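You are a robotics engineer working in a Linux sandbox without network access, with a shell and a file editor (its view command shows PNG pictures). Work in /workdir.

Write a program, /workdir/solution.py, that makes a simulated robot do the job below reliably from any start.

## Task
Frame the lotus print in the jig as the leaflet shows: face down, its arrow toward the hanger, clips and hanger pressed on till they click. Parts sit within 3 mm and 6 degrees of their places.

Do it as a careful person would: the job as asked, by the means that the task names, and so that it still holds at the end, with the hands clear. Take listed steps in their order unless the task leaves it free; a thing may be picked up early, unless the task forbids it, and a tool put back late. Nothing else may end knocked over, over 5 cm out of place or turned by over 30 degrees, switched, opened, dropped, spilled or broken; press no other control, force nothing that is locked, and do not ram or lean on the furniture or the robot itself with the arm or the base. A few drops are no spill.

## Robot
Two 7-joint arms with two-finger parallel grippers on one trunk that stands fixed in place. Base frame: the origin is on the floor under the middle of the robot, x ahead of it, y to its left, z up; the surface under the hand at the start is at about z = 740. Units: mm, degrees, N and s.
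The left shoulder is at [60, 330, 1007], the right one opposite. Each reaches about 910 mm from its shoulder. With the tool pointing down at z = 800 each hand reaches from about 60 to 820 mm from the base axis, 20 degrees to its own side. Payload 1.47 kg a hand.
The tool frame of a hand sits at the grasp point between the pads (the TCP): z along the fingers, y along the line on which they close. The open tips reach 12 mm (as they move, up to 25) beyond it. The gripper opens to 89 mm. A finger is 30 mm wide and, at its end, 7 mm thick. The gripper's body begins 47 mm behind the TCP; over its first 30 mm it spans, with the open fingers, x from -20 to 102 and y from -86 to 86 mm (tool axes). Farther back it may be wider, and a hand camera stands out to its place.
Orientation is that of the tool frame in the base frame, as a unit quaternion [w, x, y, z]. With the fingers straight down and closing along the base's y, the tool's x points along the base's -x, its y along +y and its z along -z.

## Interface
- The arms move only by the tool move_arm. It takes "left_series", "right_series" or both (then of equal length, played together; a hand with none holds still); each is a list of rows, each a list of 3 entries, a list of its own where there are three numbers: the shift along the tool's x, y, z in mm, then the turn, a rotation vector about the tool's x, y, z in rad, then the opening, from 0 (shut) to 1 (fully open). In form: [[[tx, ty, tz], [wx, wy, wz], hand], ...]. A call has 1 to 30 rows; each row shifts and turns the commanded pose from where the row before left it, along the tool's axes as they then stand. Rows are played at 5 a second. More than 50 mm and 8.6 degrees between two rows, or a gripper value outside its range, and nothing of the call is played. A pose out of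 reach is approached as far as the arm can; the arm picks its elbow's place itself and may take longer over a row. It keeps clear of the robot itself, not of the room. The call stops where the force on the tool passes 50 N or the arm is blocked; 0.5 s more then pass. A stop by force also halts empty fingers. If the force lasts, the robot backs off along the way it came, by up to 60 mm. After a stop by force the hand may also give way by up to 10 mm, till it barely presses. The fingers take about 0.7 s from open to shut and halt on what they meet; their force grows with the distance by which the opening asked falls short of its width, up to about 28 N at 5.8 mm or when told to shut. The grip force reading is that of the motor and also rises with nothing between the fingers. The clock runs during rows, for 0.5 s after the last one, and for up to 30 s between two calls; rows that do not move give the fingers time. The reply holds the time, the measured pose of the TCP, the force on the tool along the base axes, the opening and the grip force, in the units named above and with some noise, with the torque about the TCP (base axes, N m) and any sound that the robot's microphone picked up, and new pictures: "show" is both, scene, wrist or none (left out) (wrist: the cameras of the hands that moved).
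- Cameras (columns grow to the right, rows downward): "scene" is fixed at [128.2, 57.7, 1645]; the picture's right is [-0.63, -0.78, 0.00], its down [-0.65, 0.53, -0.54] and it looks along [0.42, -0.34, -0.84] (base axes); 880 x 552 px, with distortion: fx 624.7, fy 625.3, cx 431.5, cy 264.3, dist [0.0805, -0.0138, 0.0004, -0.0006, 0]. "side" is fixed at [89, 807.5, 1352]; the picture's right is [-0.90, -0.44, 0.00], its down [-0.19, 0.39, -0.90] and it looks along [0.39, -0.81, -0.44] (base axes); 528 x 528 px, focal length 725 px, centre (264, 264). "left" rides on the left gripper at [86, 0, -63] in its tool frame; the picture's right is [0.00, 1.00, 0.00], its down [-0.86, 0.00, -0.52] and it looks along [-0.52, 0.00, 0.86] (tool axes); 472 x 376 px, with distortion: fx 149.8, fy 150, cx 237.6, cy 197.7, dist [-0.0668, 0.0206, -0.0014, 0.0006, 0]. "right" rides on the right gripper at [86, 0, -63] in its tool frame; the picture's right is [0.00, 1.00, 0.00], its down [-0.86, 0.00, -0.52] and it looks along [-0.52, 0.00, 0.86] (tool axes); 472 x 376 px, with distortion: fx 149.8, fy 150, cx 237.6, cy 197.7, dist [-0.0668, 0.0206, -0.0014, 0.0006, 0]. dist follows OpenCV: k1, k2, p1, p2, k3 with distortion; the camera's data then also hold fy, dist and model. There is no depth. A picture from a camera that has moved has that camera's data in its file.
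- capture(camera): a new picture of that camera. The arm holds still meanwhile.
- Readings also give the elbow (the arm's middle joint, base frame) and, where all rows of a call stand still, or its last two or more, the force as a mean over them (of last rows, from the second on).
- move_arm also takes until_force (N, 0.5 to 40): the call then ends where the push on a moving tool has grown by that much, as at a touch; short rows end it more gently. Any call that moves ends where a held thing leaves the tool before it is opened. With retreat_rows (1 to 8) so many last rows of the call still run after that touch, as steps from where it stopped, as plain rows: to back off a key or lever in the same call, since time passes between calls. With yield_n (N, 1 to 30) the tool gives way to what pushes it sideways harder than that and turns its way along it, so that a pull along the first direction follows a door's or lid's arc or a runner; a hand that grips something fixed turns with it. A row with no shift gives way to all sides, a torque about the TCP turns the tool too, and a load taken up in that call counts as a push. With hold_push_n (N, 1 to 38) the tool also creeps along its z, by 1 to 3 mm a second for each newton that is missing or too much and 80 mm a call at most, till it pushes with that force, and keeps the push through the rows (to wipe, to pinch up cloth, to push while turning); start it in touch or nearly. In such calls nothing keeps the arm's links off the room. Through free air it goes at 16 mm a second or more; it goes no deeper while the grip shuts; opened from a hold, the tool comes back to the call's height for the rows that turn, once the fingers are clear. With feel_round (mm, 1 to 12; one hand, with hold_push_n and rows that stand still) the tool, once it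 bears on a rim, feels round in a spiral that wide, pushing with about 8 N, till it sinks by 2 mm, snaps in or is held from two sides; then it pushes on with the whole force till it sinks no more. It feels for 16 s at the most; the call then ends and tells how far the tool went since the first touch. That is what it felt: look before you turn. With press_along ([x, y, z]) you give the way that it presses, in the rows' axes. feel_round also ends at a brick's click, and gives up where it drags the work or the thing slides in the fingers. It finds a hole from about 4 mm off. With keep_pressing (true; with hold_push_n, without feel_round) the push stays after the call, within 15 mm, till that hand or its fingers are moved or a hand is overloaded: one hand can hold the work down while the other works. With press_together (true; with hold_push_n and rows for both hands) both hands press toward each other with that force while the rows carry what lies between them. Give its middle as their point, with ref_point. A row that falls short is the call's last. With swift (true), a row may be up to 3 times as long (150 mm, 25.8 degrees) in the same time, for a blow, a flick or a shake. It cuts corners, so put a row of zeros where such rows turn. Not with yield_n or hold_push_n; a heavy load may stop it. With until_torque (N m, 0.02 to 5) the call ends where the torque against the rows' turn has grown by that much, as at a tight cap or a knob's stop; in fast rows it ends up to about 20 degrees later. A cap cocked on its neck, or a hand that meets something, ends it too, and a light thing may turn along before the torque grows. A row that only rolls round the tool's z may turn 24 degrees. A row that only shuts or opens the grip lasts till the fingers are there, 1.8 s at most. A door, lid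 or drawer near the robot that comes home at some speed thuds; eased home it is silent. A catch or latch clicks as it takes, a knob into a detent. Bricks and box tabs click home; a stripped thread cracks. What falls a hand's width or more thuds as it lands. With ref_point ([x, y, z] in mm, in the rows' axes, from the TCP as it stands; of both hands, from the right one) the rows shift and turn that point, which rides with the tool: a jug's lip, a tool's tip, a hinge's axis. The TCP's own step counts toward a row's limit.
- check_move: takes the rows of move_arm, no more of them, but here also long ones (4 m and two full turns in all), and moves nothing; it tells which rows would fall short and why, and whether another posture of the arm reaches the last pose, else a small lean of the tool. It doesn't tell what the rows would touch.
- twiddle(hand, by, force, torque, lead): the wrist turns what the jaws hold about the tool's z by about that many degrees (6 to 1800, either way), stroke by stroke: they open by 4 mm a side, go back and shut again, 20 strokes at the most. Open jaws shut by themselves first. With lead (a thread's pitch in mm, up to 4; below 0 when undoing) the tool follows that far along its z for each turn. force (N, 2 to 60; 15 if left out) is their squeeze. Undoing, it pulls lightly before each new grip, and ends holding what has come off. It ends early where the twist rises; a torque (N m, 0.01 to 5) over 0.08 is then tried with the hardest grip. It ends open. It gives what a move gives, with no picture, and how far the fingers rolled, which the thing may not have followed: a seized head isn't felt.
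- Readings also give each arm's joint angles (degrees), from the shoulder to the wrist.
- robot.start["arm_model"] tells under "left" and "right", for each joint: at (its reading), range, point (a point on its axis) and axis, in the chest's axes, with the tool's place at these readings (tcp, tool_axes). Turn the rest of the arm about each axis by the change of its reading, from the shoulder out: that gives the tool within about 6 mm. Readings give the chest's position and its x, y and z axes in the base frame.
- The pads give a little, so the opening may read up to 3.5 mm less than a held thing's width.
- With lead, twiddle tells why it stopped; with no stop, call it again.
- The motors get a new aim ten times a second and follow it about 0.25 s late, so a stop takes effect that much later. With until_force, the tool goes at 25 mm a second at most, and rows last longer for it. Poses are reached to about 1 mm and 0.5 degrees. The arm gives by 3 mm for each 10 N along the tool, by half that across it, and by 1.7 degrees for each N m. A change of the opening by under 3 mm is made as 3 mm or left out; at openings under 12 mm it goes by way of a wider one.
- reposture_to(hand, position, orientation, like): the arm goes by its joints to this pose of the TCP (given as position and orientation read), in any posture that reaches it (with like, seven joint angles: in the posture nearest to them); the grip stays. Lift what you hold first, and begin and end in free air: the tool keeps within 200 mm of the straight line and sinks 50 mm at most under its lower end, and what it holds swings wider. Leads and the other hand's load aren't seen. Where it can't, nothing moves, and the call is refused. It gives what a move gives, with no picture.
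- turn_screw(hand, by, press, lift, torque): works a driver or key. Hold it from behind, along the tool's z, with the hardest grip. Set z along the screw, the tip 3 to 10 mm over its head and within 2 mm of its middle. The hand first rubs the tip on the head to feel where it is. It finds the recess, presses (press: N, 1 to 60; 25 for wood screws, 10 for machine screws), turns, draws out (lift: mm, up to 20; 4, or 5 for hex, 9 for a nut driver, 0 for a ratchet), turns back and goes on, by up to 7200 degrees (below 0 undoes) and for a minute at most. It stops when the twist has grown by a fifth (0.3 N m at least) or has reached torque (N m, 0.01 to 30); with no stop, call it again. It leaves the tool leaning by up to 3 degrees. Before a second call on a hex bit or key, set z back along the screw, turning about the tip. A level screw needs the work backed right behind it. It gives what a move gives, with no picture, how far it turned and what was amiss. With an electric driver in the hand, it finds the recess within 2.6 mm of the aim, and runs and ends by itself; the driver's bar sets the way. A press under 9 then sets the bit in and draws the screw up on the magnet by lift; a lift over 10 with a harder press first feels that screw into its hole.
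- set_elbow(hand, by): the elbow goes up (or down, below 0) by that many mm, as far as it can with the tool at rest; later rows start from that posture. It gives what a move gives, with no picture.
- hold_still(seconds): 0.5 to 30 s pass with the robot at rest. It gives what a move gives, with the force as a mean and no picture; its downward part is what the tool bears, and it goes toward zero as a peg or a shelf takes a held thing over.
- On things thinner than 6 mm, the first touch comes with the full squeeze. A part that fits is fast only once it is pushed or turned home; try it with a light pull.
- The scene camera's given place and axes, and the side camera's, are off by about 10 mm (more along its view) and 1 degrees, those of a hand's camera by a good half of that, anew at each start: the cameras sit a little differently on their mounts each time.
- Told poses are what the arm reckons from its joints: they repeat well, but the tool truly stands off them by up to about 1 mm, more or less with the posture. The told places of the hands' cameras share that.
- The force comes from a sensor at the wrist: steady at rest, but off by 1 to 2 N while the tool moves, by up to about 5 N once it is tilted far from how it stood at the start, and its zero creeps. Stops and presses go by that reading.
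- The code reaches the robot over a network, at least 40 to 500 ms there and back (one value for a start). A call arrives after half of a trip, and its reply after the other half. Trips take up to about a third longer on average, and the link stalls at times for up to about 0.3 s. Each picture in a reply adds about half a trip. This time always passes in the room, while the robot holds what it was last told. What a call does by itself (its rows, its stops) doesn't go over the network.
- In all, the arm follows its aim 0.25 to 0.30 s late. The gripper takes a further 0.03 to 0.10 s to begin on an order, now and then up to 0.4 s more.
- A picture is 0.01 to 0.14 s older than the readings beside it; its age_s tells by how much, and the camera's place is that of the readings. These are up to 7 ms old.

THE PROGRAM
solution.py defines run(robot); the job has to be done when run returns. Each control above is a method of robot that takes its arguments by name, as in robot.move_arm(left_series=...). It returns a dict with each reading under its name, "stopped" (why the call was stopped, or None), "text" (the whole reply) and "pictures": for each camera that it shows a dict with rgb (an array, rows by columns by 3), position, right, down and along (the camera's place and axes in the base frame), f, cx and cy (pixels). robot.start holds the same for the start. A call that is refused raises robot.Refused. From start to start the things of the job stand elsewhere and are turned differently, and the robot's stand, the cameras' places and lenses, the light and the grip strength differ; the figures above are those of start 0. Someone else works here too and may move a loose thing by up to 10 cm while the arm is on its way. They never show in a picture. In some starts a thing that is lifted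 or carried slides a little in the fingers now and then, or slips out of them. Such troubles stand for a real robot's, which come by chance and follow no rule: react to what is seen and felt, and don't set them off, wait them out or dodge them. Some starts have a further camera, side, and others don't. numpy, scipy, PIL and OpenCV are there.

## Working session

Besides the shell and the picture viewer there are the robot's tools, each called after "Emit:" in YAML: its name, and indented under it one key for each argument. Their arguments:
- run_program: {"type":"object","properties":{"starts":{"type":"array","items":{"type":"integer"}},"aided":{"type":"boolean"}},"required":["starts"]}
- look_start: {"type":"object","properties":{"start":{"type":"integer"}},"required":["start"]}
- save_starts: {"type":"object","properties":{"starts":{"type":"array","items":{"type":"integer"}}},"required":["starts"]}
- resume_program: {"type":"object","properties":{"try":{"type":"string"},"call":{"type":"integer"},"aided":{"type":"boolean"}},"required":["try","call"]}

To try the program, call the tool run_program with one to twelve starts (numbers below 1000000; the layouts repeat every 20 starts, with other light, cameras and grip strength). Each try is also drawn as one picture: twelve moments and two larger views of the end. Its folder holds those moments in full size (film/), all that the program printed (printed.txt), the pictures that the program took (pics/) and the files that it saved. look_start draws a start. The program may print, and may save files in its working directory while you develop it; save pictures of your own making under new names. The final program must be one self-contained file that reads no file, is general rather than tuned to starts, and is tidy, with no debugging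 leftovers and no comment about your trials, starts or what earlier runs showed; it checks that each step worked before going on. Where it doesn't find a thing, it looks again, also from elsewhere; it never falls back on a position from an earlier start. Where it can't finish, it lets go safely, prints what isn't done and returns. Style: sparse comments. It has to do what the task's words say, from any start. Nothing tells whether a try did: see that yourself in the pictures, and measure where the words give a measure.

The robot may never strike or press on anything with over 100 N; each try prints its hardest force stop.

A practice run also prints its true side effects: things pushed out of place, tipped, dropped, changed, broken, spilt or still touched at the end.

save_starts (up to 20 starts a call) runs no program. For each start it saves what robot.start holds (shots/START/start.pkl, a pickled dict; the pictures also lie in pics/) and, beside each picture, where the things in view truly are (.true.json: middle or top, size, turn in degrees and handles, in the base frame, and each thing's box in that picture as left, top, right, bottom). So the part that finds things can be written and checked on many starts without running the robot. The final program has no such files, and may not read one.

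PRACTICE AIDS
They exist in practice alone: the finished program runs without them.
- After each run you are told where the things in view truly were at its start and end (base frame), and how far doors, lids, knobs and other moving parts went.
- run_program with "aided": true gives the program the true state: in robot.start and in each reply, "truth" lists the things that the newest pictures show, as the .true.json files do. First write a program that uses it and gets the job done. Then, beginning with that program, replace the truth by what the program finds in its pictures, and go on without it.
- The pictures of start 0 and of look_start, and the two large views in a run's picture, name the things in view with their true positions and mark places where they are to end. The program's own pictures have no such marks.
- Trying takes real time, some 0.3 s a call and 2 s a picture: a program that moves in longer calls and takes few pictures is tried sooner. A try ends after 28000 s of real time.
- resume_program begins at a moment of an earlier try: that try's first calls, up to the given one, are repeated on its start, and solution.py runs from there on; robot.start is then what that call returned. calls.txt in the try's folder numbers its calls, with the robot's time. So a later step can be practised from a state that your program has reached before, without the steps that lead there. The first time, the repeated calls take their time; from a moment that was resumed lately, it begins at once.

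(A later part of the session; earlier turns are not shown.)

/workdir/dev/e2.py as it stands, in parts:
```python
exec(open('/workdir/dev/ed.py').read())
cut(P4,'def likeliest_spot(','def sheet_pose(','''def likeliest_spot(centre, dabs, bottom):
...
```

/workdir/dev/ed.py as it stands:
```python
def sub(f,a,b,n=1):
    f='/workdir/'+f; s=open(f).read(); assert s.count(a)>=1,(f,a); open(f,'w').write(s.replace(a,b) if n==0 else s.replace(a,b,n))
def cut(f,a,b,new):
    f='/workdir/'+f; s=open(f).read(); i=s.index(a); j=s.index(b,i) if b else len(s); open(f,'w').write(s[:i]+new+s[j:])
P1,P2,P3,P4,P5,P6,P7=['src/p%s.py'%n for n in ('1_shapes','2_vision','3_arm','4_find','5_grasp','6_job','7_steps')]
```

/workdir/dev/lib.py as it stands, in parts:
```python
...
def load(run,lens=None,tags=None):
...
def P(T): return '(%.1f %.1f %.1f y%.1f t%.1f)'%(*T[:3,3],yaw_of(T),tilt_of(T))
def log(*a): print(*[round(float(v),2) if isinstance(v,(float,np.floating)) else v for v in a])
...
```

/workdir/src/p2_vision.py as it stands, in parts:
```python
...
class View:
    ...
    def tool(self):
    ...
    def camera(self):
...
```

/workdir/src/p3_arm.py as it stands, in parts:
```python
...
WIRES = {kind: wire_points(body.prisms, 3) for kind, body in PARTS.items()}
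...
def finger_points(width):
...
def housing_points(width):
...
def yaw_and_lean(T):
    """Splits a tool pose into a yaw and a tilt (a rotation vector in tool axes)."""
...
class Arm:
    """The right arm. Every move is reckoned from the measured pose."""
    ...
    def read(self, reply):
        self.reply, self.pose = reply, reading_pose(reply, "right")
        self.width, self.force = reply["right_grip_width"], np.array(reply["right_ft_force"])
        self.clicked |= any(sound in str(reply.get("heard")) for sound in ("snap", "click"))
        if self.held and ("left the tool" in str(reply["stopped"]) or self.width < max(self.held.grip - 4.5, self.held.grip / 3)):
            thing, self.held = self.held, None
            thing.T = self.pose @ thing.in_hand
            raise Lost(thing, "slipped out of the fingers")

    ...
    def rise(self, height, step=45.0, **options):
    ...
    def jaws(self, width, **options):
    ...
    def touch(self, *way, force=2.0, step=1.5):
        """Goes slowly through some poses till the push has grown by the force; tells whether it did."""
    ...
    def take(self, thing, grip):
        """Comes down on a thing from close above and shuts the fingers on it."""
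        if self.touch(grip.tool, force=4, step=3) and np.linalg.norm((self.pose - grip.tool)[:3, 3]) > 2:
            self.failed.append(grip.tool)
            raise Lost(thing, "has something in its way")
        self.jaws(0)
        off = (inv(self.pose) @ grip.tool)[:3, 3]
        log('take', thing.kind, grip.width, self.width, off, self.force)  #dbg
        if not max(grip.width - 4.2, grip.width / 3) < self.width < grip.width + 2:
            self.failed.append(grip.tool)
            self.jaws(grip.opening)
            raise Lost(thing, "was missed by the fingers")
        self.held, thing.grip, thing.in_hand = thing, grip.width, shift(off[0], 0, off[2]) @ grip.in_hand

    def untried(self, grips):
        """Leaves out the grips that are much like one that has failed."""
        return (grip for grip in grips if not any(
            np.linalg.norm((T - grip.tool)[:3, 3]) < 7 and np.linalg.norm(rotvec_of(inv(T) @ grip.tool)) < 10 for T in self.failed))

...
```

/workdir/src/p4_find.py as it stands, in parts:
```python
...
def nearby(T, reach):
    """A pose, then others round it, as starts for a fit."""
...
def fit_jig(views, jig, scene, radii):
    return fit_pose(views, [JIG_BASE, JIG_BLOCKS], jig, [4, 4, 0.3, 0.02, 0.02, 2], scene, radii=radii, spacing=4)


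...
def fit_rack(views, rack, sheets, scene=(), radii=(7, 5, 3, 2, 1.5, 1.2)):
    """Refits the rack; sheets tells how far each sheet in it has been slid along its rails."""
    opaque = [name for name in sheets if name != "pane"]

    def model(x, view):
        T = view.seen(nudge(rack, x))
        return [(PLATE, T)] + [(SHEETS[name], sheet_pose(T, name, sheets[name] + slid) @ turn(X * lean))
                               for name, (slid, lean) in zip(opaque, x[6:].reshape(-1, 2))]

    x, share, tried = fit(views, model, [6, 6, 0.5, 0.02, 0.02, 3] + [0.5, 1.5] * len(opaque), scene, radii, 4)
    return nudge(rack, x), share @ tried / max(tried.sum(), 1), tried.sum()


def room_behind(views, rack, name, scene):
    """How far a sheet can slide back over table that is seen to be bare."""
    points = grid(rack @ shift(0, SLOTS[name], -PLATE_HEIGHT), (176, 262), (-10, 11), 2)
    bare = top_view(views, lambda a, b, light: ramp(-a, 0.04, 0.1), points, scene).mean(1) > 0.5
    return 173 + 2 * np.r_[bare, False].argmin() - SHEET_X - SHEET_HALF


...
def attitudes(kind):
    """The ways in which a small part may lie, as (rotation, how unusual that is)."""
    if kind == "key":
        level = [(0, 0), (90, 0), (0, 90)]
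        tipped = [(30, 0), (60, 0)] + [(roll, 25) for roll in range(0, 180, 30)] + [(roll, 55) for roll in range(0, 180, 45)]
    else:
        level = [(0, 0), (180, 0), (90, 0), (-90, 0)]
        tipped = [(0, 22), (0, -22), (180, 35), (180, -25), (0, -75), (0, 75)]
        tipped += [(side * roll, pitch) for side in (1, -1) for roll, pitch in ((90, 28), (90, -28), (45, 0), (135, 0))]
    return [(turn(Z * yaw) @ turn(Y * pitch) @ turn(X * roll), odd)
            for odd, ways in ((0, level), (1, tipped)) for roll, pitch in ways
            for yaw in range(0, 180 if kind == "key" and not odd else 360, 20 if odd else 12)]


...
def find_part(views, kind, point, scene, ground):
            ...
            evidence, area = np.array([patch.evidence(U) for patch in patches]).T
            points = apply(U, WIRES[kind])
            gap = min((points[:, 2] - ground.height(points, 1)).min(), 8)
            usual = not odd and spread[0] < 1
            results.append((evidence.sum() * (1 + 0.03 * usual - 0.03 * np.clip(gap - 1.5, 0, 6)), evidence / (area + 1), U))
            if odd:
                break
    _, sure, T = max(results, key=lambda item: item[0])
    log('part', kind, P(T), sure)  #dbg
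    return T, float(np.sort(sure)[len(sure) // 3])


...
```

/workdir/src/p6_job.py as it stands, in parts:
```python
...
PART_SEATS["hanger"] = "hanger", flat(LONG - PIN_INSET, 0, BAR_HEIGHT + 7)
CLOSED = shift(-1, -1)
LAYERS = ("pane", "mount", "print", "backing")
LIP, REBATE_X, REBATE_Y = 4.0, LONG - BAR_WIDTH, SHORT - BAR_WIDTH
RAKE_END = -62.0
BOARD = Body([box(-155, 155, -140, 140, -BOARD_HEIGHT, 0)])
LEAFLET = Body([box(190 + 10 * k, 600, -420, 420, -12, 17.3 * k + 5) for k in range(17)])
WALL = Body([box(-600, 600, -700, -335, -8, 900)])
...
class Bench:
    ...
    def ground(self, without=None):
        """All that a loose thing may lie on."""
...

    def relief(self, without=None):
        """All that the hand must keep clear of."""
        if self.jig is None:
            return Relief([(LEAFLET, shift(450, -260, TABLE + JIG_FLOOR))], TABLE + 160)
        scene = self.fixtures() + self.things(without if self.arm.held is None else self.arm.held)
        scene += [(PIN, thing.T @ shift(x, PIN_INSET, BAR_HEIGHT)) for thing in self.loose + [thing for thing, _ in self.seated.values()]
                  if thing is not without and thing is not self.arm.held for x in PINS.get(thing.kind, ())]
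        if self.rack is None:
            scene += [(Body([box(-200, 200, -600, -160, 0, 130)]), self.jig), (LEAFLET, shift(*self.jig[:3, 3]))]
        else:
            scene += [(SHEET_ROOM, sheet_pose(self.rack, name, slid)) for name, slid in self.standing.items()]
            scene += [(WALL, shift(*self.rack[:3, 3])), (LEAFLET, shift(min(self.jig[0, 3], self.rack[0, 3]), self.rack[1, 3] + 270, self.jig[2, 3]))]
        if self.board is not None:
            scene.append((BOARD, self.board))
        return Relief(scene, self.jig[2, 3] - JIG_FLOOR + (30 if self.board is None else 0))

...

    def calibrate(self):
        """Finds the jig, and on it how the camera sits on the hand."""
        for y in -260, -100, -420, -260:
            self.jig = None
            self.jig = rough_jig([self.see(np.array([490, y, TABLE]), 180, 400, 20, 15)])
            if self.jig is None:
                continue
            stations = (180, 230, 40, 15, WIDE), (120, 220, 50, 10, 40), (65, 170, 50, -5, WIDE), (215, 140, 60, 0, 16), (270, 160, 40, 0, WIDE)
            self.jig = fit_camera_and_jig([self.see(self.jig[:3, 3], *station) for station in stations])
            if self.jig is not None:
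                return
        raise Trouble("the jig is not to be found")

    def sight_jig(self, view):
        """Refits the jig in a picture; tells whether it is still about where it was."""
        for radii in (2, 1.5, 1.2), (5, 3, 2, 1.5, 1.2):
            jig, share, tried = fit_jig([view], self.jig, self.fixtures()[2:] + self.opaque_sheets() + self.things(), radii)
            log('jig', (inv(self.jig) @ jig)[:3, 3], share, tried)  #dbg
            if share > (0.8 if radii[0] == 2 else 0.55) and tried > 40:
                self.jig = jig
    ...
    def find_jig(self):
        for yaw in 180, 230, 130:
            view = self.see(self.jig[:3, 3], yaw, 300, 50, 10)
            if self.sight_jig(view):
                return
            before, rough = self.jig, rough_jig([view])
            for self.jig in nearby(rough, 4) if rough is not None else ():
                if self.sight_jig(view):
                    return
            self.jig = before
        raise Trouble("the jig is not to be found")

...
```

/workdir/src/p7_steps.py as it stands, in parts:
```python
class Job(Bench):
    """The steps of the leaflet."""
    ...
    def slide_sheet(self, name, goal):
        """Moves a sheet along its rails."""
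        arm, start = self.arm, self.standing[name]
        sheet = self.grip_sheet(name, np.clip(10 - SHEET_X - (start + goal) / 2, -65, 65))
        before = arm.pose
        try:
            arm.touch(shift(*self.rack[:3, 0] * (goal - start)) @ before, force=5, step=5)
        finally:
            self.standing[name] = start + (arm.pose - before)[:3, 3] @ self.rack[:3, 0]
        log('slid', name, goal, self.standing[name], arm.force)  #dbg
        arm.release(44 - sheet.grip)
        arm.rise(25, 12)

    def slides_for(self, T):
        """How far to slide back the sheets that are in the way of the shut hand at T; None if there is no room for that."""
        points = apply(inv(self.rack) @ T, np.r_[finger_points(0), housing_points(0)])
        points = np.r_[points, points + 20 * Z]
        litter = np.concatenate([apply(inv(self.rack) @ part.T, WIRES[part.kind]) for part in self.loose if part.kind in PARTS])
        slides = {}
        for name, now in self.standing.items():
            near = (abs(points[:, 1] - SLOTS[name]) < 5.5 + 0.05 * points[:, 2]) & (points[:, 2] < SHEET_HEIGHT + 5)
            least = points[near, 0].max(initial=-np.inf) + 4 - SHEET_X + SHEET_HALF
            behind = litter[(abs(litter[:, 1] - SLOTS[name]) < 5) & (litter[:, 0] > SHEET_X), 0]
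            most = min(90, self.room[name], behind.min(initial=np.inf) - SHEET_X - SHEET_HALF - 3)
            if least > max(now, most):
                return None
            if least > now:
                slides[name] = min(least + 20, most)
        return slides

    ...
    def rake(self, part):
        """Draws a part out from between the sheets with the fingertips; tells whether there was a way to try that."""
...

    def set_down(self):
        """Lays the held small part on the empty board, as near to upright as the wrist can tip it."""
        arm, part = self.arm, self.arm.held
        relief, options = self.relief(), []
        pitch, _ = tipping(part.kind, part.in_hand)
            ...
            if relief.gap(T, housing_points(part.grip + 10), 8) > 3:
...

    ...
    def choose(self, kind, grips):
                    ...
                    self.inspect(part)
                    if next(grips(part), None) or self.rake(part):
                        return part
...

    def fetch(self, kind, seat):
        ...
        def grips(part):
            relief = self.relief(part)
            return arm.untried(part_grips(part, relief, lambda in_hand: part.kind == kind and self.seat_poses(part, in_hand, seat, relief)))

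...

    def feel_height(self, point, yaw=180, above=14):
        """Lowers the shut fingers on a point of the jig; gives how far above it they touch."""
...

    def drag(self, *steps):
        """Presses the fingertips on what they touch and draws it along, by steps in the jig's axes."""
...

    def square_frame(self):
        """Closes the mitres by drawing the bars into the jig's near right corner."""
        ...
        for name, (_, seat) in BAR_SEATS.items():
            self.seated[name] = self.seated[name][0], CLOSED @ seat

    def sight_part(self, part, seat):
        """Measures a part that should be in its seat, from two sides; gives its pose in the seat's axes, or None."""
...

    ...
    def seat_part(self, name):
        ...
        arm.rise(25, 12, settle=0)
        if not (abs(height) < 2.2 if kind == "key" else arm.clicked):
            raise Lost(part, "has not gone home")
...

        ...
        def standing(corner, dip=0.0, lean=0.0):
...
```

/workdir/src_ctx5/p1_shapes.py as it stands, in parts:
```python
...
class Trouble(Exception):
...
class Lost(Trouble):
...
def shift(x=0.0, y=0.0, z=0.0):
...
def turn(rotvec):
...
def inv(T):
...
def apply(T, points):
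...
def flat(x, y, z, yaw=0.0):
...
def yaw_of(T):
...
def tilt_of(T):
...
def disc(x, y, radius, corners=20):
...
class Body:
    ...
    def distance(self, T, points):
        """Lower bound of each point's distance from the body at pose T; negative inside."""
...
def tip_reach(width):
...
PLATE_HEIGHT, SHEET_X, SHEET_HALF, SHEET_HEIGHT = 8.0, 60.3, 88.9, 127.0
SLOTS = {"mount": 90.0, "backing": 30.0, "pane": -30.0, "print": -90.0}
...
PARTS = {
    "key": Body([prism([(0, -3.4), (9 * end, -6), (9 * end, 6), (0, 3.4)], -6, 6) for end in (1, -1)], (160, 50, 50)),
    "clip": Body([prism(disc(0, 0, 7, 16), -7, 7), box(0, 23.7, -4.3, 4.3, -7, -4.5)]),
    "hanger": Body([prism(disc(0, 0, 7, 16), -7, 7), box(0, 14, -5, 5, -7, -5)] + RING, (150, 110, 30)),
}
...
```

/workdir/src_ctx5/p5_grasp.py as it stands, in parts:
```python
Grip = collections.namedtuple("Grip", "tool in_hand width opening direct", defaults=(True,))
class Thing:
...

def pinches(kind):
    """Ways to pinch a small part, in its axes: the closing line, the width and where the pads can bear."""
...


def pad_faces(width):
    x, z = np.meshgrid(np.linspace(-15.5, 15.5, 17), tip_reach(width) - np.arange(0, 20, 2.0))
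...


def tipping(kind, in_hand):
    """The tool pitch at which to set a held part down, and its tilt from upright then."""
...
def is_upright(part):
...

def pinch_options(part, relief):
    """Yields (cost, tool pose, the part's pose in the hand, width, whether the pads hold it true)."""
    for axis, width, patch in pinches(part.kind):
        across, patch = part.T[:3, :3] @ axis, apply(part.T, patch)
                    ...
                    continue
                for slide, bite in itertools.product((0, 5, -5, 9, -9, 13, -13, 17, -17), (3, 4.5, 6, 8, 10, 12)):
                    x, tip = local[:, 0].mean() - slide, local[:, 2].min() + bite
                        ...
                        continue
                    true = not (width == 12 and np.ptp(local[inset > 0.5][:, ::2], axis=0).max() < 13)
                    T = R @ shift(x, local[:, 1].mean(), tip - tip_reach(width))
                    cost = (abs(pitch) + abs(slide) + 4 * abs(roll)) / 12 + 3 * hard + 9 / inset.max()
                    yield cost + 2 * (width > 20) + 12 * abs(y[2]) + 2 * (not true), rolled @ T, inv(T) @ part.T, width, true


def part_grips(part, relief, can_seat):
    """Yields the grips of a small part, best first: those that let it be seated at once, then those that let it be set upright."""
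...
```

```bash
cd /workdir && grep -h "calibrate" runs/012_start*/log.txt | cut -c1-200; cat > dev/t50.py <<'EOF'
exec(open('lib.py').read())
for r in (4,10,24,30,44,50):
    st=pickle.load(open('/workdir/runs/012_start%d/ckpt/near_right_key.pkl'%r,'rb'))
    print(r,P(st['jig']),P(st['rack']),[(k,round(T[2,3],1),round(tilt_of(T))) for k,T,_ in st['loose']])
    os.system("grep -h 'pressed\\|sheet heights' /workdir/runs/012_start%d/log.txt | cut -c1-70 | head -7; grep -h pinch /workdir/runs/012_start%d/log.txt | cut -c1-70 | head -12"%(r,r))
EOF
cd dev && python3 -u t50.py; grep -c . ../v/all_truth.txt; python3 - <<'EOF'
import json,glob
print(sorted({tuple(t['foot_top_z']) for f in glob.glob('/workdir/shots/*/pics/000_scene.true.json') for t in json.load(open(f))['things'] if 'jig' in t['name']}))
EOF
```

```text
[c7 p6] calibrate [-3.28 -1.98 -0.11 -0.03  0.73 -0.34 -2.31 -2.67  0.52 -0.    0.    0.01] [0.99 0.7  0.95 0.  ]
[c7 p6] calibrate [ 1.15  2.38 -7.39  0.08  0.12  0.27  0.76  0.52  0.46 -0.    0.01  0.24] [0.97 0.71 0.97 0.  ]
[c7 p6] calibrate [-3.67  0.16  0.19  0.52 -0.43  0.01  4.09  0.32  1.04 -0.    0.   -0.68] [0.96 0.66 0.97 0.  ]
[c7 p6] calibrate [-1.02 -3.83 10.06  0.35  0.58 -0.45  0.97 -2.61  0.91 -0.    0.    0.06] [0.99 0.65 0.94 0.  ]
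[c8 p6] calibrate [-6.5  -1.15 -2.63  0.41 -0.25  0.2   0.91  0.27  0.54 -0.01  0.    0.16] [0.94 0.67 0.94 0.  ]
[c7 p6] calibrate [-2.04  4.64  7.47  0.    0.01 -0.04  0.11 -0.87 -0.14 -0.    0.01 -0.11] [0.85 0.68 0.95 0.  ]
4 (508.4 -189.9 752.7 y0.1 t0.0) (508.4 -464.9 749.5 y0.0 t0.0) [('key', np.float64(746.8), 0), ('key', np.float64(748.5), 67), ('key', np.float64(754.6), 0), ('key', np.float64(754.7), 0), ('hanger', np.float64(747.8), 0), ('clip', np.float64(754.9), 0), ('clip', np.float64(754.4), 0), ('clip', np.float64(754.2), 0), ('clip', np.float64(754.6), 0)]
[c75 p35] pressed near right key -0.62 -0.82 [ 1.5 -2.7  4.1] False
[c126 p44] pressed near left key -0.63 -0.73 [-10.7  -7.1  31.1] False
[c143 p50] pressed far right key -0.82 -1.02 [-17.3  -2.8  31.2] False
[c187 p56] pressed far left key -1.13 -1.23 [-17.3  -7.6  31.8] False
[c214 p60] sheet heights pane [0.63 0.48]
[c239 p63] sheet heights mount [-0.49 -0.55]
[c264 p66] sheet heights print [-0.45 -0.91]
[c63 p32] pinch key (371.3 -330.6 747.5 y163.4 t0.0) (18, 26, True) -1
[c79 p38] pinch key (452.9 -331.0 747.1 y2.5 t90.0) (18, 26, False) -8
[c92 p41] pinch key (404.6 47.0 752.6 y91.2 t0.0) (18, 26, True) -179.
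[c130 p47] pinch key (354.8 -376.8 755.0 y134.2 t0.0) (18, 26, True) 4
[c147 p53] pinch key (388.4 -542.9 755.2 y11.8 t0.0) (18, 26, True) 10
[c298 p77] pinch clip (445.6 -459.9 755.7 y-69.7 t0.0) (14, 22, True) 
[c375 p89] pinch clip (350.4 -410.3 755.3 y-65.7 t0.0) (14, 22, True) 
[c422 p95] pinch clip (584.7 -408.8 755.8 y173.3 t0.0) (14, 22, False)
[c433 p101] pinch clip (372.0 -573.4 755.5 y21.7 t0.0) (14, 22, True) 
[c494 p113] pinch clip (585.4 -407.6 755.2 y171.5 t0.0) (14, 19, True)
[c511 p124] pinch clip (583.1 -317.0 749.3 y-102.6 t180.0) (14, 22, Fa
[c522 p130] pinch clip (583.3 -316.7 749.4 y-103.9 t180.0) (14, 22, Fa
10 (508.0 -190.2 752.7 y0.1 t0.0) (507.6 -464.9 749.3 y-0.0 t0.0) [('key', np.float64(754.8), 0), ('key', np.float64(754.9), 0), ('key', np.float64(747.1), 0), ('key', np.float64(755.1), 0), ('hanger', np.float64(747.4), 0), ('clip', np.float64(747.9), 90), ('clip', np.float64(748.2), 90), ('clip', np.float64(754.5), 0), ('clip', np.float64(754.6), 0)]
[c80 p35] pressed near right key -0.65 -0.75 [-13.4  -2.8  33.2] False
[c96 p41] pressed near left key -0.95 -1.05 [-10.8  -7.5  31.6] False
[c124 p53] pressed far right key -0.66 -0.86 [-14.    0.   31.9] False
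[c151 p62] pressed far left key -1.15 -1.04 [-14.2  -6.4  31.7] False
[c178 p66] sheet heights pane [0.34 0.31]
[c203 p69] sheet heights mount [-0.78 -0.62]
[c228 p72] sheet heights print [-0.81 -0.95]
[c68 p32] pinch key (372.6 -458.8 755.0 y-180.0 t0.0) (18, 26, True) 9
[c84 p38] pinch key (377.7 -380.0 755.3 y121.4 t0.0) (12, 20, True) 12
[c100 p44] pinch key (337.5 -366.8 748.8 y-13.3 t0.0) (12, 20, True) 1
[c111 p50] pinch key (405.8 -416.1 755.5 y4.5 t0.0) (18, 26, True) -85
[c128 p56] pinch key (337.5 -365.0 747.1 y-13.7 t0.0) (12, 20, False) 
[c139 p59] pinch key (407.2 36.5 753.1 y40.4 t0.0) (12, 20, True) -140
[c262 p83] pinch clip (543.2 -328.8 748.5 y-10.1 t74.2) (14, 22, False
[c274 p86] pinch clip (410.2 39.0 754.4 y138.3 t0.0) (14, 22, True) -1
[c361 p91] pinch clip (407.3 36.3 753.5 y-132.2 t0.0) (14, 22, True) -
[c448 p96] pinch clip (406.0 37.0 753.7 y-128.3 t0.0) (14, 22, True) -
[c489 p102] pinch clip (409.0 -486.7 754.3 y44.0 t0.0) (14, 22, True) 
[c509 p108] pinch clip (385.8 -524.7 754.9 y161.8 t0.0) (14, 22, True)
24 (508.1 -189.5 752.6 y0.2 t0.0) (508.2 -463.9 749.1 y0.1 t0.0) [('key', np.float64(747.4), 0), ('key', np.float64(754.4), 0), ('key', np.float64(747.5), 0), ('key', np.float64(755.1), 0), ('hanger', np.float64(747.5), 0), ('clip', np.float64(754.6), 0), ('clip', np.float64(753.9), 0), ('clip', np.float64(754.7), 0), ('clip', np.float64(754.8), 0)]
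[c76 p35] pressed near right key -0.68 -0.58 [ 0.2 -0.3  0.7] False
[c94 p41] pressed near left key -1.01 -1.11 [-12.3  -8.3  33.2] False
[c131 p50] pressed far right key -0.77 -0.97 [-14.2  -1.3  30.4] False
[c149 p56] pressed far left key -1.21 -1.21 [-15.1  -6.5  33. ] False
[c176 p60] sheet heights pane [0.29 0.39]
[c201 p63] sheet heights mount [-0.7 -0.5]
[c226 p66] sheet heights print [-0.73 -0.42]
[c64 p32] pinch key (370.8 -329.9 748.0 y163.5 t0.0) (18, 26, True) -1
[c80 p38] pinch key (388.4 -542.1 756.2 y12.4 t0.0) (18, 26, True) 102
[c98 p44] pinch key (452.8 -330.4 747.3 y3.3 t90.0) (18, 26, False) -8
[c110 p47] pinch key (405.3 49.0 754.5 y97.4 t0.0) (18, 26, True) -173
[c135 p53] pinch key (354.5 -376.4 756.1 y135.1 t0.0) (12, 20, True) 1
[c260 p77] pinch clip (350.1 -409.4 755.8 y-65.6 t0.0) (14, 22, True) 
[c347 p82] pinch clip (408.0 50.4 753.1 y98.7 t0.0) (14, 22, True) -17
[c434 p87] pinch clip (407.8 50.6 754.1 y129.4 t0.0) (14, 22, True) -1
[c503 p94] pinch clip (445.4 -459.3 756.0 y-69.2 t0.0) (14, 22, True) 
[c590 p99] pinch clip (406.8 50.6 754.0 y-23.9 t0.0) (14, 22, True) 14
[c629 p105] pinch clip (420.6 -504.9 754.9 y0.6 t0.0) (14, 22, True) 6
[c684 p112] pinch clip (584.1 -408.3 756.4 y174.0 t0.0) (14, 22, False
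30 (509.2 -188.7 752.6 y-0.7 t0.0) (509.2 -465.2 747.7 y-0.6 t0.0) [('key', np.float64(746.2), 0), ('key', np.float64(755.3), 0), ('key', np.float64(753.5), 0), ('key', np.float64(754.7), 16), ('hanger', np.float64(745.6), 0), ('clip', np.float64(748.7), 90), ('clip', np.float64(749.2), 90), ('clip', np.float64(753.7), 0), ('clip', np.float64(753.3), 0)]
[c451 p82] pressed near right key 0.12 -0.08 [-11.9  -2.6  31. ] False
[c468 p88] pressed near left key -0.23 -0.33 [-10.2  -9.7  32.8] False
[c485 p94] pressed far right key -1.6 -1.7 [-15.3   1.3  31. ] False
[c513 p100] pressed far left key -1.04 -1.04 [-15.2  -4.9  32. ] False
[c540 p104] sheet heights pane [ 0.27 -0.85]
[c159 p56] pinch key (339.1 -367.2 748.7 y-15.0 t0.0) (18, 26, True) -
[c170 p62] pinch key (379.0 -381.2 755.7 y119.6 t0.0) (18, 26, True) -
[c257 p67] pinch key (409.4 40.9 754.7 y-10.7 t0.0) (18, 26, True) -10
[c344 p72] pinch key (408.7 40.6 754.2 y170.1 t0.0) (18, 26, True) -10
[c431 p77] pinch key (410.4 39.2 754.1 y88.4 t0.0) (12, 20, True) -92.
[c455 p85] pinch key (373.5 -459.9 755.8 y178.9 t0.0) (18, 26, True) 8
[c472 p91] pinch key (406.8 -417.0 756.3 y6.5 t0.0) (18, 26, True) -84
[c490 p97] pinch key (329.8 -364.8 747.0 y167.8 t0.0) (18, 26, True) 7
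44 (507.5 -190.1 751.8 y0.2 t0.0) (508.1 -464.4 749.2 y0.2 t0.0) [('key', np.float64(746.3), 0), ('key', np.float64(746.8), 0), ('key', np.float64(754.7), 0), ('key', np.float64(753.8), 14), ('hanger', np.float64(747.0), 0), ('clip', np.float64(753.6), 0), ('clip', np.float64(753.0), 0), ('clip', np.float64(752.9), 0), ('clip', np.float64(753.8), 0)]
[c88 p38] pressed near right key -0.33 -0.43 [-15.5  -3.4  32.5] False
[c136 p74] pressed far right key -0.67 -0.77 [-15.   -0.2  31.2] False
[c164 p80] pressed far left key -0.16 -0.26 [-16.5  -5.3  31.9] False
[c191 p84] sheet heights pane [1.06 1.19]
[c216 p87] sheet heights mount [0.05 0.27]
[c241 p90] sheet heights print [-0.23 -0.51]
[c266 p93] sheet heights backing [0.39 0.19]
[c62 p32] pinch key (452.4 -330.8 746.5 y4.3 t80.7) (18, 26, False) -8
[c74 p35] pinch key (404.3 47.7 752.9 y90.0 t3.6) (18, 26, True) -180.
[c92 p41] pinch key (371.1 -330.6 746.9 y162.0 t0.0) (18, 26, True) -1
[c140 p77] pinch key (354.6 -376.9 754.5 y135.1 t0.0) (12, 20, True) 1
[c275 p101] pinch clip (349.9 -410.3 754.2 y-65.7 t0.0) (14, 22, True)
[c324 p107] pinch clip (445.5 -459.7 754.8 y-68.8 t0.0) (14, 22, True)
[c367 p113] pinch clip (421.1 -505.8 754.0 y1.2 t0.0) (14, 22, True) 1
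[c412 p119] pinch clip (584.5 -408.3 754.6 y173.3 t0.0) (14, 19, True)
[c429 p125] pinch hanger (406.0 -645.8 747.0 y69.0 t0.0) (14, 22, True
50 (507.6 -191.4 751.8 y-0.2 t0.0) (506.6 -465.1 747.8 y-0.2 t0.0) [('key', np.float64(753.7), 0), ('key', np.float64(754.0), 0), ('key', np.float64(754.4), 0), ('key', np.float64(746.5), 0), ('hanger', np.float64(746.5), 0), ('clip', np.float64(746.3), 90), ('clip', np.float64(747.7), 90), ('clip', np.float64(753.5), 0), ('clip', np.float64(753.5), 0)]
[c85 p38] pressed near right key 10.89 8.09 [-10.8  -0.1  33.3] False
[c101 p44] pressed near left key -1.03 -1.13 [-13.1  -8.5  32.9] False
[c120 p50] pressed far right key -0.56 -0.56 [-16.3   0.8  31.2] False
[c179 p74] pressed far left key -1.5 -1.5 [-17.1  -5.4  32.3] False
[c206 p78] sheet heights pane [1.22 0.28]
[c232 p81] sheet heights mount [-0.07  0.38]
[c258 p84] sheet heights print [-0.37 -0.13]
[c70 p35] pinch key (371.9 -458.1 753.3 y0.5 t0.0) (18, 26, True) -89.
[c89 p41] pinch key (376.6 -379.7 754.2 y120.9 t0.0) (12, 20, True) 12
[c105 p47] pinch key (404.7 -415.7 754.1 y6.4 t0.0) (18, 26, True) -84
[c125 p53] pinch key (336.9 -366.4 747.0 y165.0 t0.0) (12, 20, True) 1
[c138 p59] pinch key (336.7 -368.7 747.4 y164.1 t0.0) (18, 26, True) 7
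[c150 p65] pinch key (332.9 -368.2 746.4 y163.5 t0.0) (18, 26, True) -
[c162 p71] pinch key (465.7 -226.6 759.9 y147.2 t0.0) (18, 26, True) -
340
[(740.0, 760.0)]
```

```bash
cd /workdir && cat dev/t31.py; cat dev/kin.py | head -60; python3 - <<'EOF'
import pickle
s=pickle.load(open('/workdir/shots/0/start.pkl','rb'))
for j in s['arm_model']['right']['joints'] if 'joints' in s['arm_model']['right'] else [s['arm_model']['right']]: print(j)
EOF
```

```text
exec(open('lib.py').read())
cal=pickle.load(open('cal2.pkl','rb')); racks=pickle.load(open('rack.pkl','rb')); parts=pickle.load(open('parts.pkl','rb')); lay=pickle.load(open('layouts.pkl','rb'))
log=lambda *a:0
for n,(rack,jig,items) in lay.items():
    j=Job.__new__(Job); j.arm=Arm.__new__(Arm); j.arm.held=None; j.arm.failed=[]
    j.jig,j.rack,j.board,j.standing,j.seated=flat(*jig[1][:2],752,jig[2]+90),rack,None,dict.fromkeys(SLOTS,0.),{}
    j.loose=[Thing('key',PARTS['key'],flat(*i[1],i[2])) for i in items if 'key' in i[0]]
    j.room=dict(zip(SLOTS,{1:(50,50,105,105),8:(78,76,72,105),9:(60,60,105,105),17:(60,60,105,105),15:(72,100,105,105),6:(74,68,105,105)}.get(n,(105,)*4)))
    for k in j.loose:
        p=apply(inv(rack),k.middle)
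        if p[0]>-75 and abs(p[1])<135 and next(part_grips(k,j.relief(k),lambda ih:True),None) is None:
            pl=sorted(j.rake_plans(k),key=lambda p:p[0])
            print(n,p.round(),len(pl),pl and (round(pl[0][0],1),round(yaw_and_lean(pl[0][1])[0]),round(np.linalg.norm(yaw_and_lean(pl[0][1])[1])),{a:round(b) for a,b in pl[0][2].items()}))
exec(open('/workdir/dev/lib.py').read())
from scipy.optimize import least_squares
M=pickle.load(open('/workdir/shots/0/start.pkl','rb'))['arm_model']['right']
def fk(q):
    T=np.eye(4)
    for p,a,d in zip(M['point'],M['axis'],np.array(q)-M['at']): T=T@shift(*p)@turn(unit(a)*d)@shift(*-np.array(p))
    E=shift(*M['tcp']); E[:3,:3]=np.array(M['tool_axes']).T
    return shift(z=1007)@T@E
if __name__=='__main__':
    print(P(fk([-107,-43,112,118,50,56,-142])))
    # planar posture: J1=0,J3=0,J5=0
    rows=[]
    for j2 in range(-60,90,3):
      for j4 in range(0,181,3):
        for j6 in range(-30,120,4):
            T=fk([0,j2,0,j4,0,j6,180]); lean=np.degrees(np.arctan2(T[0,2],-T[2,2]))
            if 770<T[2,3]<1100 and 230<T[0,3]-60<750 and abs(lean)<60: rows.append((T[0,3]-60,T[2,3],lean,j6,j2,j4,np.linalg.norm(apply(T,-330*Z)-SHOULDER),*(apply(T,-330*Z)-SHOULDER)[[0,2]]))
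    R=np.array(rows); np.save('planar.npy',R)
    for z in (785,900):
      for r in (260,300,350,400,500,600,700):
        print(z,r,[ (l,int(R[k,3])) for l in (-30,-15,0,15,30) for k in [np.argmin(abs(R[:,0]-r)/8+abs(R[:,1]-z)/12+abs(R[:,2]-l))]])
    S=R[(R[:,3]<45)&(R[:,3]>-10)]
    for cols in ([0,1,2],[2,7,8]):
        A=np.c_[S[:,cols],np.ones(len(S))]; c=np.linalg.lstsq(A,S[:,3],rcond=None)[0]; print(c.round(4).tolist(),np.std(A@c-S[:,3]))
{'at': [-70.25, -18.27, 40.95, 111.74, 11.98, 82.36, 147.6], 'range': [[-175.0, 175.0], [-116.0, 118.0], [-175.0, 175.0], [-3.0, 181.0], [-175.0, 175.0], [-95.0, 178.0], [-175.0, 175.0]], 'point': [[60.0, -330.0, 0.0], [60.0, -330.0, 0.0], [29.0, -243.6, 278.2], [74.1, -267.4, 290.7], [377.9, -440.9, 320.7], [377.9, -440.9, 320.7], [442.2, -481.6, 223.7]], 'axis': [[0.0, 0.0, 1.0], [0.9412, 0.3379, 0.0], [-0.1059, 0.295, 0.9496], [0.5006, 0.841, -0.2054], [0.8373, -0.5306, -0.1319], [0.5353, 0.8447, 0.0004], [0.0012, -0.0003, -1.0]], 'slides': [False, False, False, False, False, False, False], 'tcp': [442.4, -481.7, 73.9], 'tool_axes': [[-1.0, -0.0007, -0.0012], [-0.0007, 1.0, -0.0003], [0.0012, -0.0003, -1.0]]}
```

```bash
cd /workdir
cat > dev/e3.py <<'EOF'
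exec(open('/workdir/dev/ed.py').read())
cut(P7,'    def drag(self','    def sight_part(','')
sub(P7,'''        if kind == "key":
            self.square_frame()
''','')
sub(P7,'CLOSED @ seat','seat'); sub(P6,'CLOSED = shift(-1, -1)\n',''); sub(P6,'RAKE_END = -62.0\n','')
s=open('/workdir/'+P7).read(); i=s.index('    def feel_height('); j=s.index('    def sight_part('); fh=s[i:j]
cut(P7,'    def feel_height(','    def sight_part(','')
sub(P6,'    def calibrate(self):',fh+'    def calibrate(self):')
sub(P6,'''            if self.jig is not None:
                return
        raise Trouble("the jig is not to be found")

    def sight_jig''','''            if self.jig is not None:
                height = self.feel_height((0, 0, 0))
                log('floor', P(self.jig), height)  #dbg
                self.arm.rise(40)
                if abs(height) < 3:
                    self.jig = shift(z=height) @ self.jig
                    return
        raise Trouble("the jig is not to be found")

    def sight_jig''')
sub(P4,'jig, [4, 4, 0.3, 0.02, 0.02, 2]','jig, [4, 4, 0.01, 0.01, 0.01, 2]')
sub(P4,'[6, 6, 0.5, 0.02, 0.02, 3] + [0.5, 1.5]','[6, 6, 0.01, 0.01, 0.01, 3] + [0.5, 1.5]')
sub(P6,'''            for self.jig in nearby(rough, 4) if rough is not None else ():''','''            for self.jig in nearby(flat(*rough[:2, 3], before[2, 3], yaw_of(rough)), 4) if rough is not None else ():''')
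sub(P4,'''    log('part', kind, P(T), sure)  #dbg
''','''    middle = apply(T, PARTS[kind].prisms[0].mean(0) * (kind != "key"))
    gap = apply(T, WIRES[kind])[:, 2].min() - ground.height(middle)
    sight = middle - np.mean([view.camera[:3, 3] for view in views], 0)
    T = shift(*-sight / sight[2] * (gap if abs(gap) < 3.7 else 1)) @ T
    log('part', kind, P(T), sure, gap)  #dbg
''')
sub(P4,'''middle = apply(T, PARTS[kind].prisms[0].mean(0) * (kind != "key"))''','middle = T[:3, 3]')
sub(P7,'if not (abs(height) < 2.2 if kind == "key" else arm.clicked):','if not (height < 1.8 if kind == "key" else arm.clicked):')
# grips
cut(P5,'def pinches(kind):','def pad_faces(','''def pinches(part, lane):
    """Ways to pinch a small part, in its axes: the closing line, the width and where the pads can bear."""
    square = np.array(list(itertools.product(np.linspace(-6, 6, 5), repeat=2)))
    if part.kind == "key":
        flanks = [(x, 0, z) for x in (-9, 9) for z in np.linspace(-6, 6, 5)]
        askew = lane @ part.T[:3, :3]
        return [(X, 18, np.insert(square, 0, 0, 1)), (Y, 12, np.array(flanks)), (Z, 12, np.insert(square * (1.4, 0.7), 2, 0, 1)),
                (askew, round(np.ptp(part.body.corners @ askew)) + 0.5, np.outer(np.linspace(-6, 6, 5), part.T[2, :3]))]
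    end, hub = part.body.corners[:, 0].max(), np.outer(np.linspace(-7, 7, 8), Z)
    return [(apply(turn(Z * angle), Y), 14, hub) for angle in range(0, 180, 15)] + [
        (Z, 14, np.c_[np.r_[disc(0, 0, 6.5, 12), disc(0, 0, 3, 6)], np.zeros(18)]),
        (X, end + 7, np.array([((end - 7) / 2, y, -6) for y in (-2, 0, 2)]))]


''')
sub(P5,'def pinch_options(part, relief):','def pinch_options(part, relief, lane):')
sub(P5,'in pinches(part.kind):','in pinches(part, lane):')
sub(P5,'''itertools.product((0, 5, -5, 9, -9, 13, -13, 17, -17), (3, 4.5, 6, 8, 10, 12))''','''itertools.product((0, 3, -3, 6, -6, 9, -9, 13, -13, 17, -17), (3, 4.5, 6, 8, 10, 12))''')
sub(P5,'''                    true = not (width == 12 and np.ptp(local[inset > 0.5][:, ::2], axis=0).max() < 13)
''','''                    true = part.kind != "key" or width == 18 or np.ptp(local[inset > 0.5][:, ::2], axis=0).max() > 13
''')
sub(P5,'''+ 3 * hard + 9 / inset.max()
''','''+ 3 * hard + 9 / inset.max() + 12 * (inset.max() < 3.5)
''')
cut(P5,'def part_grips(',None,'''def part_grips(part, relief, lane, can_seat):
    """Yields the grips of a small part, best first: those that let it be seated at once, then those that let it be set upright."""
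    options = []
    for cost, T, in_hand, width, true in pinch_options(part, relief, lane):
        pitch, tilt = tipping(part.kind, in_hand)
        down, corners = turn(Y * pitch)[2, :3], np.array([(x, 0, tip_reach(width)) for x in (-15, 15)])
        sticks_out = (apply(in_hand, part.body.corners) @ down).max() - (corners @ down).max()
        direct = bool(true and is_upright(part) and sticks_out > 4.5)
        detour = 10 + max(3 - sticks_out, 0) / 2 + (tilt / 10 if tilt < 33 else 12 + 10 * (tilt > 125))
        for tight, margin, play in (0, 3, 8), (3, 2, 8), (25, 1, 5):
            grip = Grip(T, in_hand, width, width + play, True)
            options += [(cost + tight, margin, grip)] * direct + [(cost + tight + detour, margin, grip._replace(direct=False))]
    for _, margin, grip in sorted(options, key=lambda item: item[0]):
        if (relief.gap(grip.tool, finger_points(grip.opening), margin) > min(margin, 1.5)
                and relief.gap([grip.tool @ shift(z=-back) for back in (0, 12, 30)], housing_points(grip.opening), 4).min() > 4
                and part.body.distance(grip.in_hand, pad_faces(grip.width + 4)).min() > 1.7 and (not grip.direct or can_seat(grip.in_hand))):
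            yield grip
''')
sub(P3,'self.width < max(self.held.grip - 4.5, self.held.grip / 3)','self.width < self.held.grip / 3')
cut(P3,'        if not max(grip.width - 4.2','    def untried(','''        least = max(grip.width - 4.2, grip.width / 3) if grip.direct else grip.width / 3
        if not least < self.width < grip.width + (2 if grip.direct else 4):
            self.failed.append(grip.tool)
            self.jaws(grip.opening)
            raise Lost(thing, "was missed by the fingers")
        self.held, thing.grip, thing.in_hand = thing, grip.width, shift(off[0], 0, off[2]) @ grip.in_hand

''')
sub(P6,'''    def relief(self, without=None):
        """All that the hand must keep clear of."""''','''    def relief(self, without=None, sheets=True):
        """All that the hand must keep clear of."""''')
sub(P6,'''for name, slid in self.standing.items()]
            scene += [(WALL''','''for name, slid in self.standing.items() if sheets]
            scene += [(WALL''')
cut(P7,'    def slides_for(','    def set_down(','''    def slides_for(self, points):
        """Where to slide the sheets that stand in the way of some points (rack axes), and at what cost."""
        litter = np.concatenate([apply(inv(self.rack) @ part.T, WIRES[part.kind]) for part in self.loose if part.kind in PARTS] + [[(0, 999, 0)]])
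        cost, slides = 0, {}
        for name, now in self.standing.items():
            near = points[(abs(points[:, 1] - SLOTS[name]) < 13) & (points[:, 2] < SHEET_HEIGHT + 8), 0] - SHEET_X
            back, forward = near.max(initial=-np.inf) + SHEET_HALF + 10, near.min(initial=np.inf) - SHEET_HALF - 10
            if forward < now < back:
                track = litter[abs(litter[:, 1] - SLOTS[name]) < 4, 0] - SHEET_X
                goals = [min(back + 15, self.room[name])] * int(back < self.room[name]) + [max(forward - 8, -128)] * int(forward > -128)
                price, slides[name] = min([(1 + abs(goal) / 100 + 2 * (abs(track - goal) < SHEET_HALF + 2).any(), goal) for goal in goals], default=(np.inf, now))
                cost += price
        return cost, slides

    def make_room(self, part):
        """Slides the sheets along their rails till the hand can get at a part between them; tells whether there was a way."""
        plans = {}
        for grip in self.arm.untried(part_grips(part, self.relief(part, False), self.rack[:3, 0], lambda in_hand: False)):
            attitude = grip.tool[:3, :3].round(2).tobytes()
            if attitude not in plans:
                points = np.r_[finger_points(grip.opening), housing_points(grip.opening)]
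                cost, slides = self.slides_for(apply(inv(self.rack) @ grip.tool, np.r_[points, points - 15 * Z, points - 30 * Z]))
                plans[attitude] = cost + len(plans) / 10, slides
        cost, slides = min(plans.values(), key=lambda plan: plan[0], default=(np.inf, {}))
        log('make room', apply(inv(self.rack), part.middle), cost, slides)  #dbg
        if cost == np.inf:
            return False
        for name, goal in slides.items():
            self.slide_sheet(name, goal)
        return True

''')
sub(P7,'or self.rake(part)','or self.make_room(part)')
sub(P7,'part_grips(part, relief, lambda in_hand: part.kind','part_grips(part, relief, self.rack[:3, 0], lambda in_hand: part.kind')
sub(P4,'return 173 + 2 * np.r_[bare, False].argmin() - SHEET_X - SHEET_HALF','return min(173 + 2 * np.r_[bare, False].argmin() - SHEET_X - SHEET_HALF, 88)')
sub(P7,'''            arm.touch(shift(*self.rack[:3, 0] * (goal - start)) @ before, force=5, step=5)''','''            arm.touch(shift(z=1.5) @ before, shift(*self.rack[:3, 0] * (goal - start) + 1.5 * Z) @ before, force=4, step=5)''')
EOF
python3 dev/e3.py && cat > dev/t51.py <<'EOF'
exec(open('lib.py').read())
lay=pickle.load(open('layouts.pkl','rb'))
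log=lambda *a:0
for n,(rack,jig,items) in lay.items():
    j=Job.__new__(Job); j.arm=Arm.__new__(Arm); j.arm.held=None; j.arm.failed=[]
    j.jig,j.rack,j.board,j.standing,j.seated=flat(*jig[1][:2],752,jig[2]+90),rack,None,dict.fromkeys(SLOTS,0.),{}
    j.board=flat(500,100,746)
    j.loose=[Thing('key',PARTS['key'],flat(*i[1],i[2])) for i in items if 'key' in i[0]]+[Thing('clip',PARTS['clip'],flat(*i[1],i[2]+90)@shift(-8.5)) for i in items if 'clip' in i[0]]
    j.room=dict(zip(SLOTS,np.minimum(88,{1:(50,50,105,105),8:(78,76,72,105),9:(60,60,105,105),17:(60,60,105,105),15:(72,100,105,105),6:(74,68,105,105)}.get(n,(105,)*4))))
    j.slide_sheet=lambda name,goal:(j.standing.__setitem__(name,goal),out.append((name,round(goal))))
    keys=[k for k in j.loose if k.kind=='key']
    g=lambda k: next(part_grips(k,j.relief(k),rack[:3,0],lambda ih:True),None)
    t0=time.time()
    while keys:
        k=next((k for k in keys if g(k)),None); out=[]
        if k is None:
            k=next((k for k in keys if j.make_room(k)),None)
            if k is None: print(n,'NONE',[apply(inv(rack),k.middle).round() for k in keys]); break
            G=g(k); print(n,apply(inv(rack),k.middle).round(),out,G and (G[2:],round(yaw_and_lean(G.tool)[0]),yaw_and_lean(G.tool)[1].round()),round(time.time()-t0))
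        keys.remove(k); j.loose.remove(k)
EOF
cd dev && python3 -u t51.py
```

```text
0 NONE [array([33., 56.,  6.])]
1 NONE [array([ 19., -52.,   6.])]
3 NONE [array([40., 59.,  6.])]
5 [-36. -60.   6.] [('pane', 69), ('print', 86)] ((18, 26, True), 137, array([0., 0., 0.])) 3
6 NONE [array([-4.,  8.,  6.])]
7 NONE [array([ 6., 62.,  6.]), array([52., 62.,  6.])]
8 [-25.   4.   6.] [('backing', 69), ('pane', 72)] ((12, 20, True), 51, array([ 9., -0., -0.])) 3
9 [-39.  67.   6.] [('mount', 60), ('backing', 60)] ((18, 26, True), 23, array([0., 0., 0.])) 3
12 [-49.  60.   6.] [('mount', 45)] ((18, 26, True), -57, array([ -0., -24.,  -0.])) 3
12 NONE [array([11.,  6.,  6.])]
13 NONE [array([64., 68.,  6.])]
14 [-31. -60.   6.] [('pane', 72), ('print', 88)] ((12, 20, True), 45, array([0., 0., 0.])) 3
15 NONE [array([63., 64.,  6.])]
16 [-6. 67.  6.] [('mount', 79), ('backing', 73)] ((12, 20, False), 36, array([9., 0., 0.])) 3
17 [-12. -53.   6.] [('pane', 88), ('print', 88)] ((17.5, 25.5, False), 88, array([0., 0., 0.])) 2
18 NONE [array([75., 67.,  6.])]
19 [-13.   6.   6.] [('backing', 79), ('pane', 51)] ((18, 26, True), 0, array([0., 0., 0.])) 2
```

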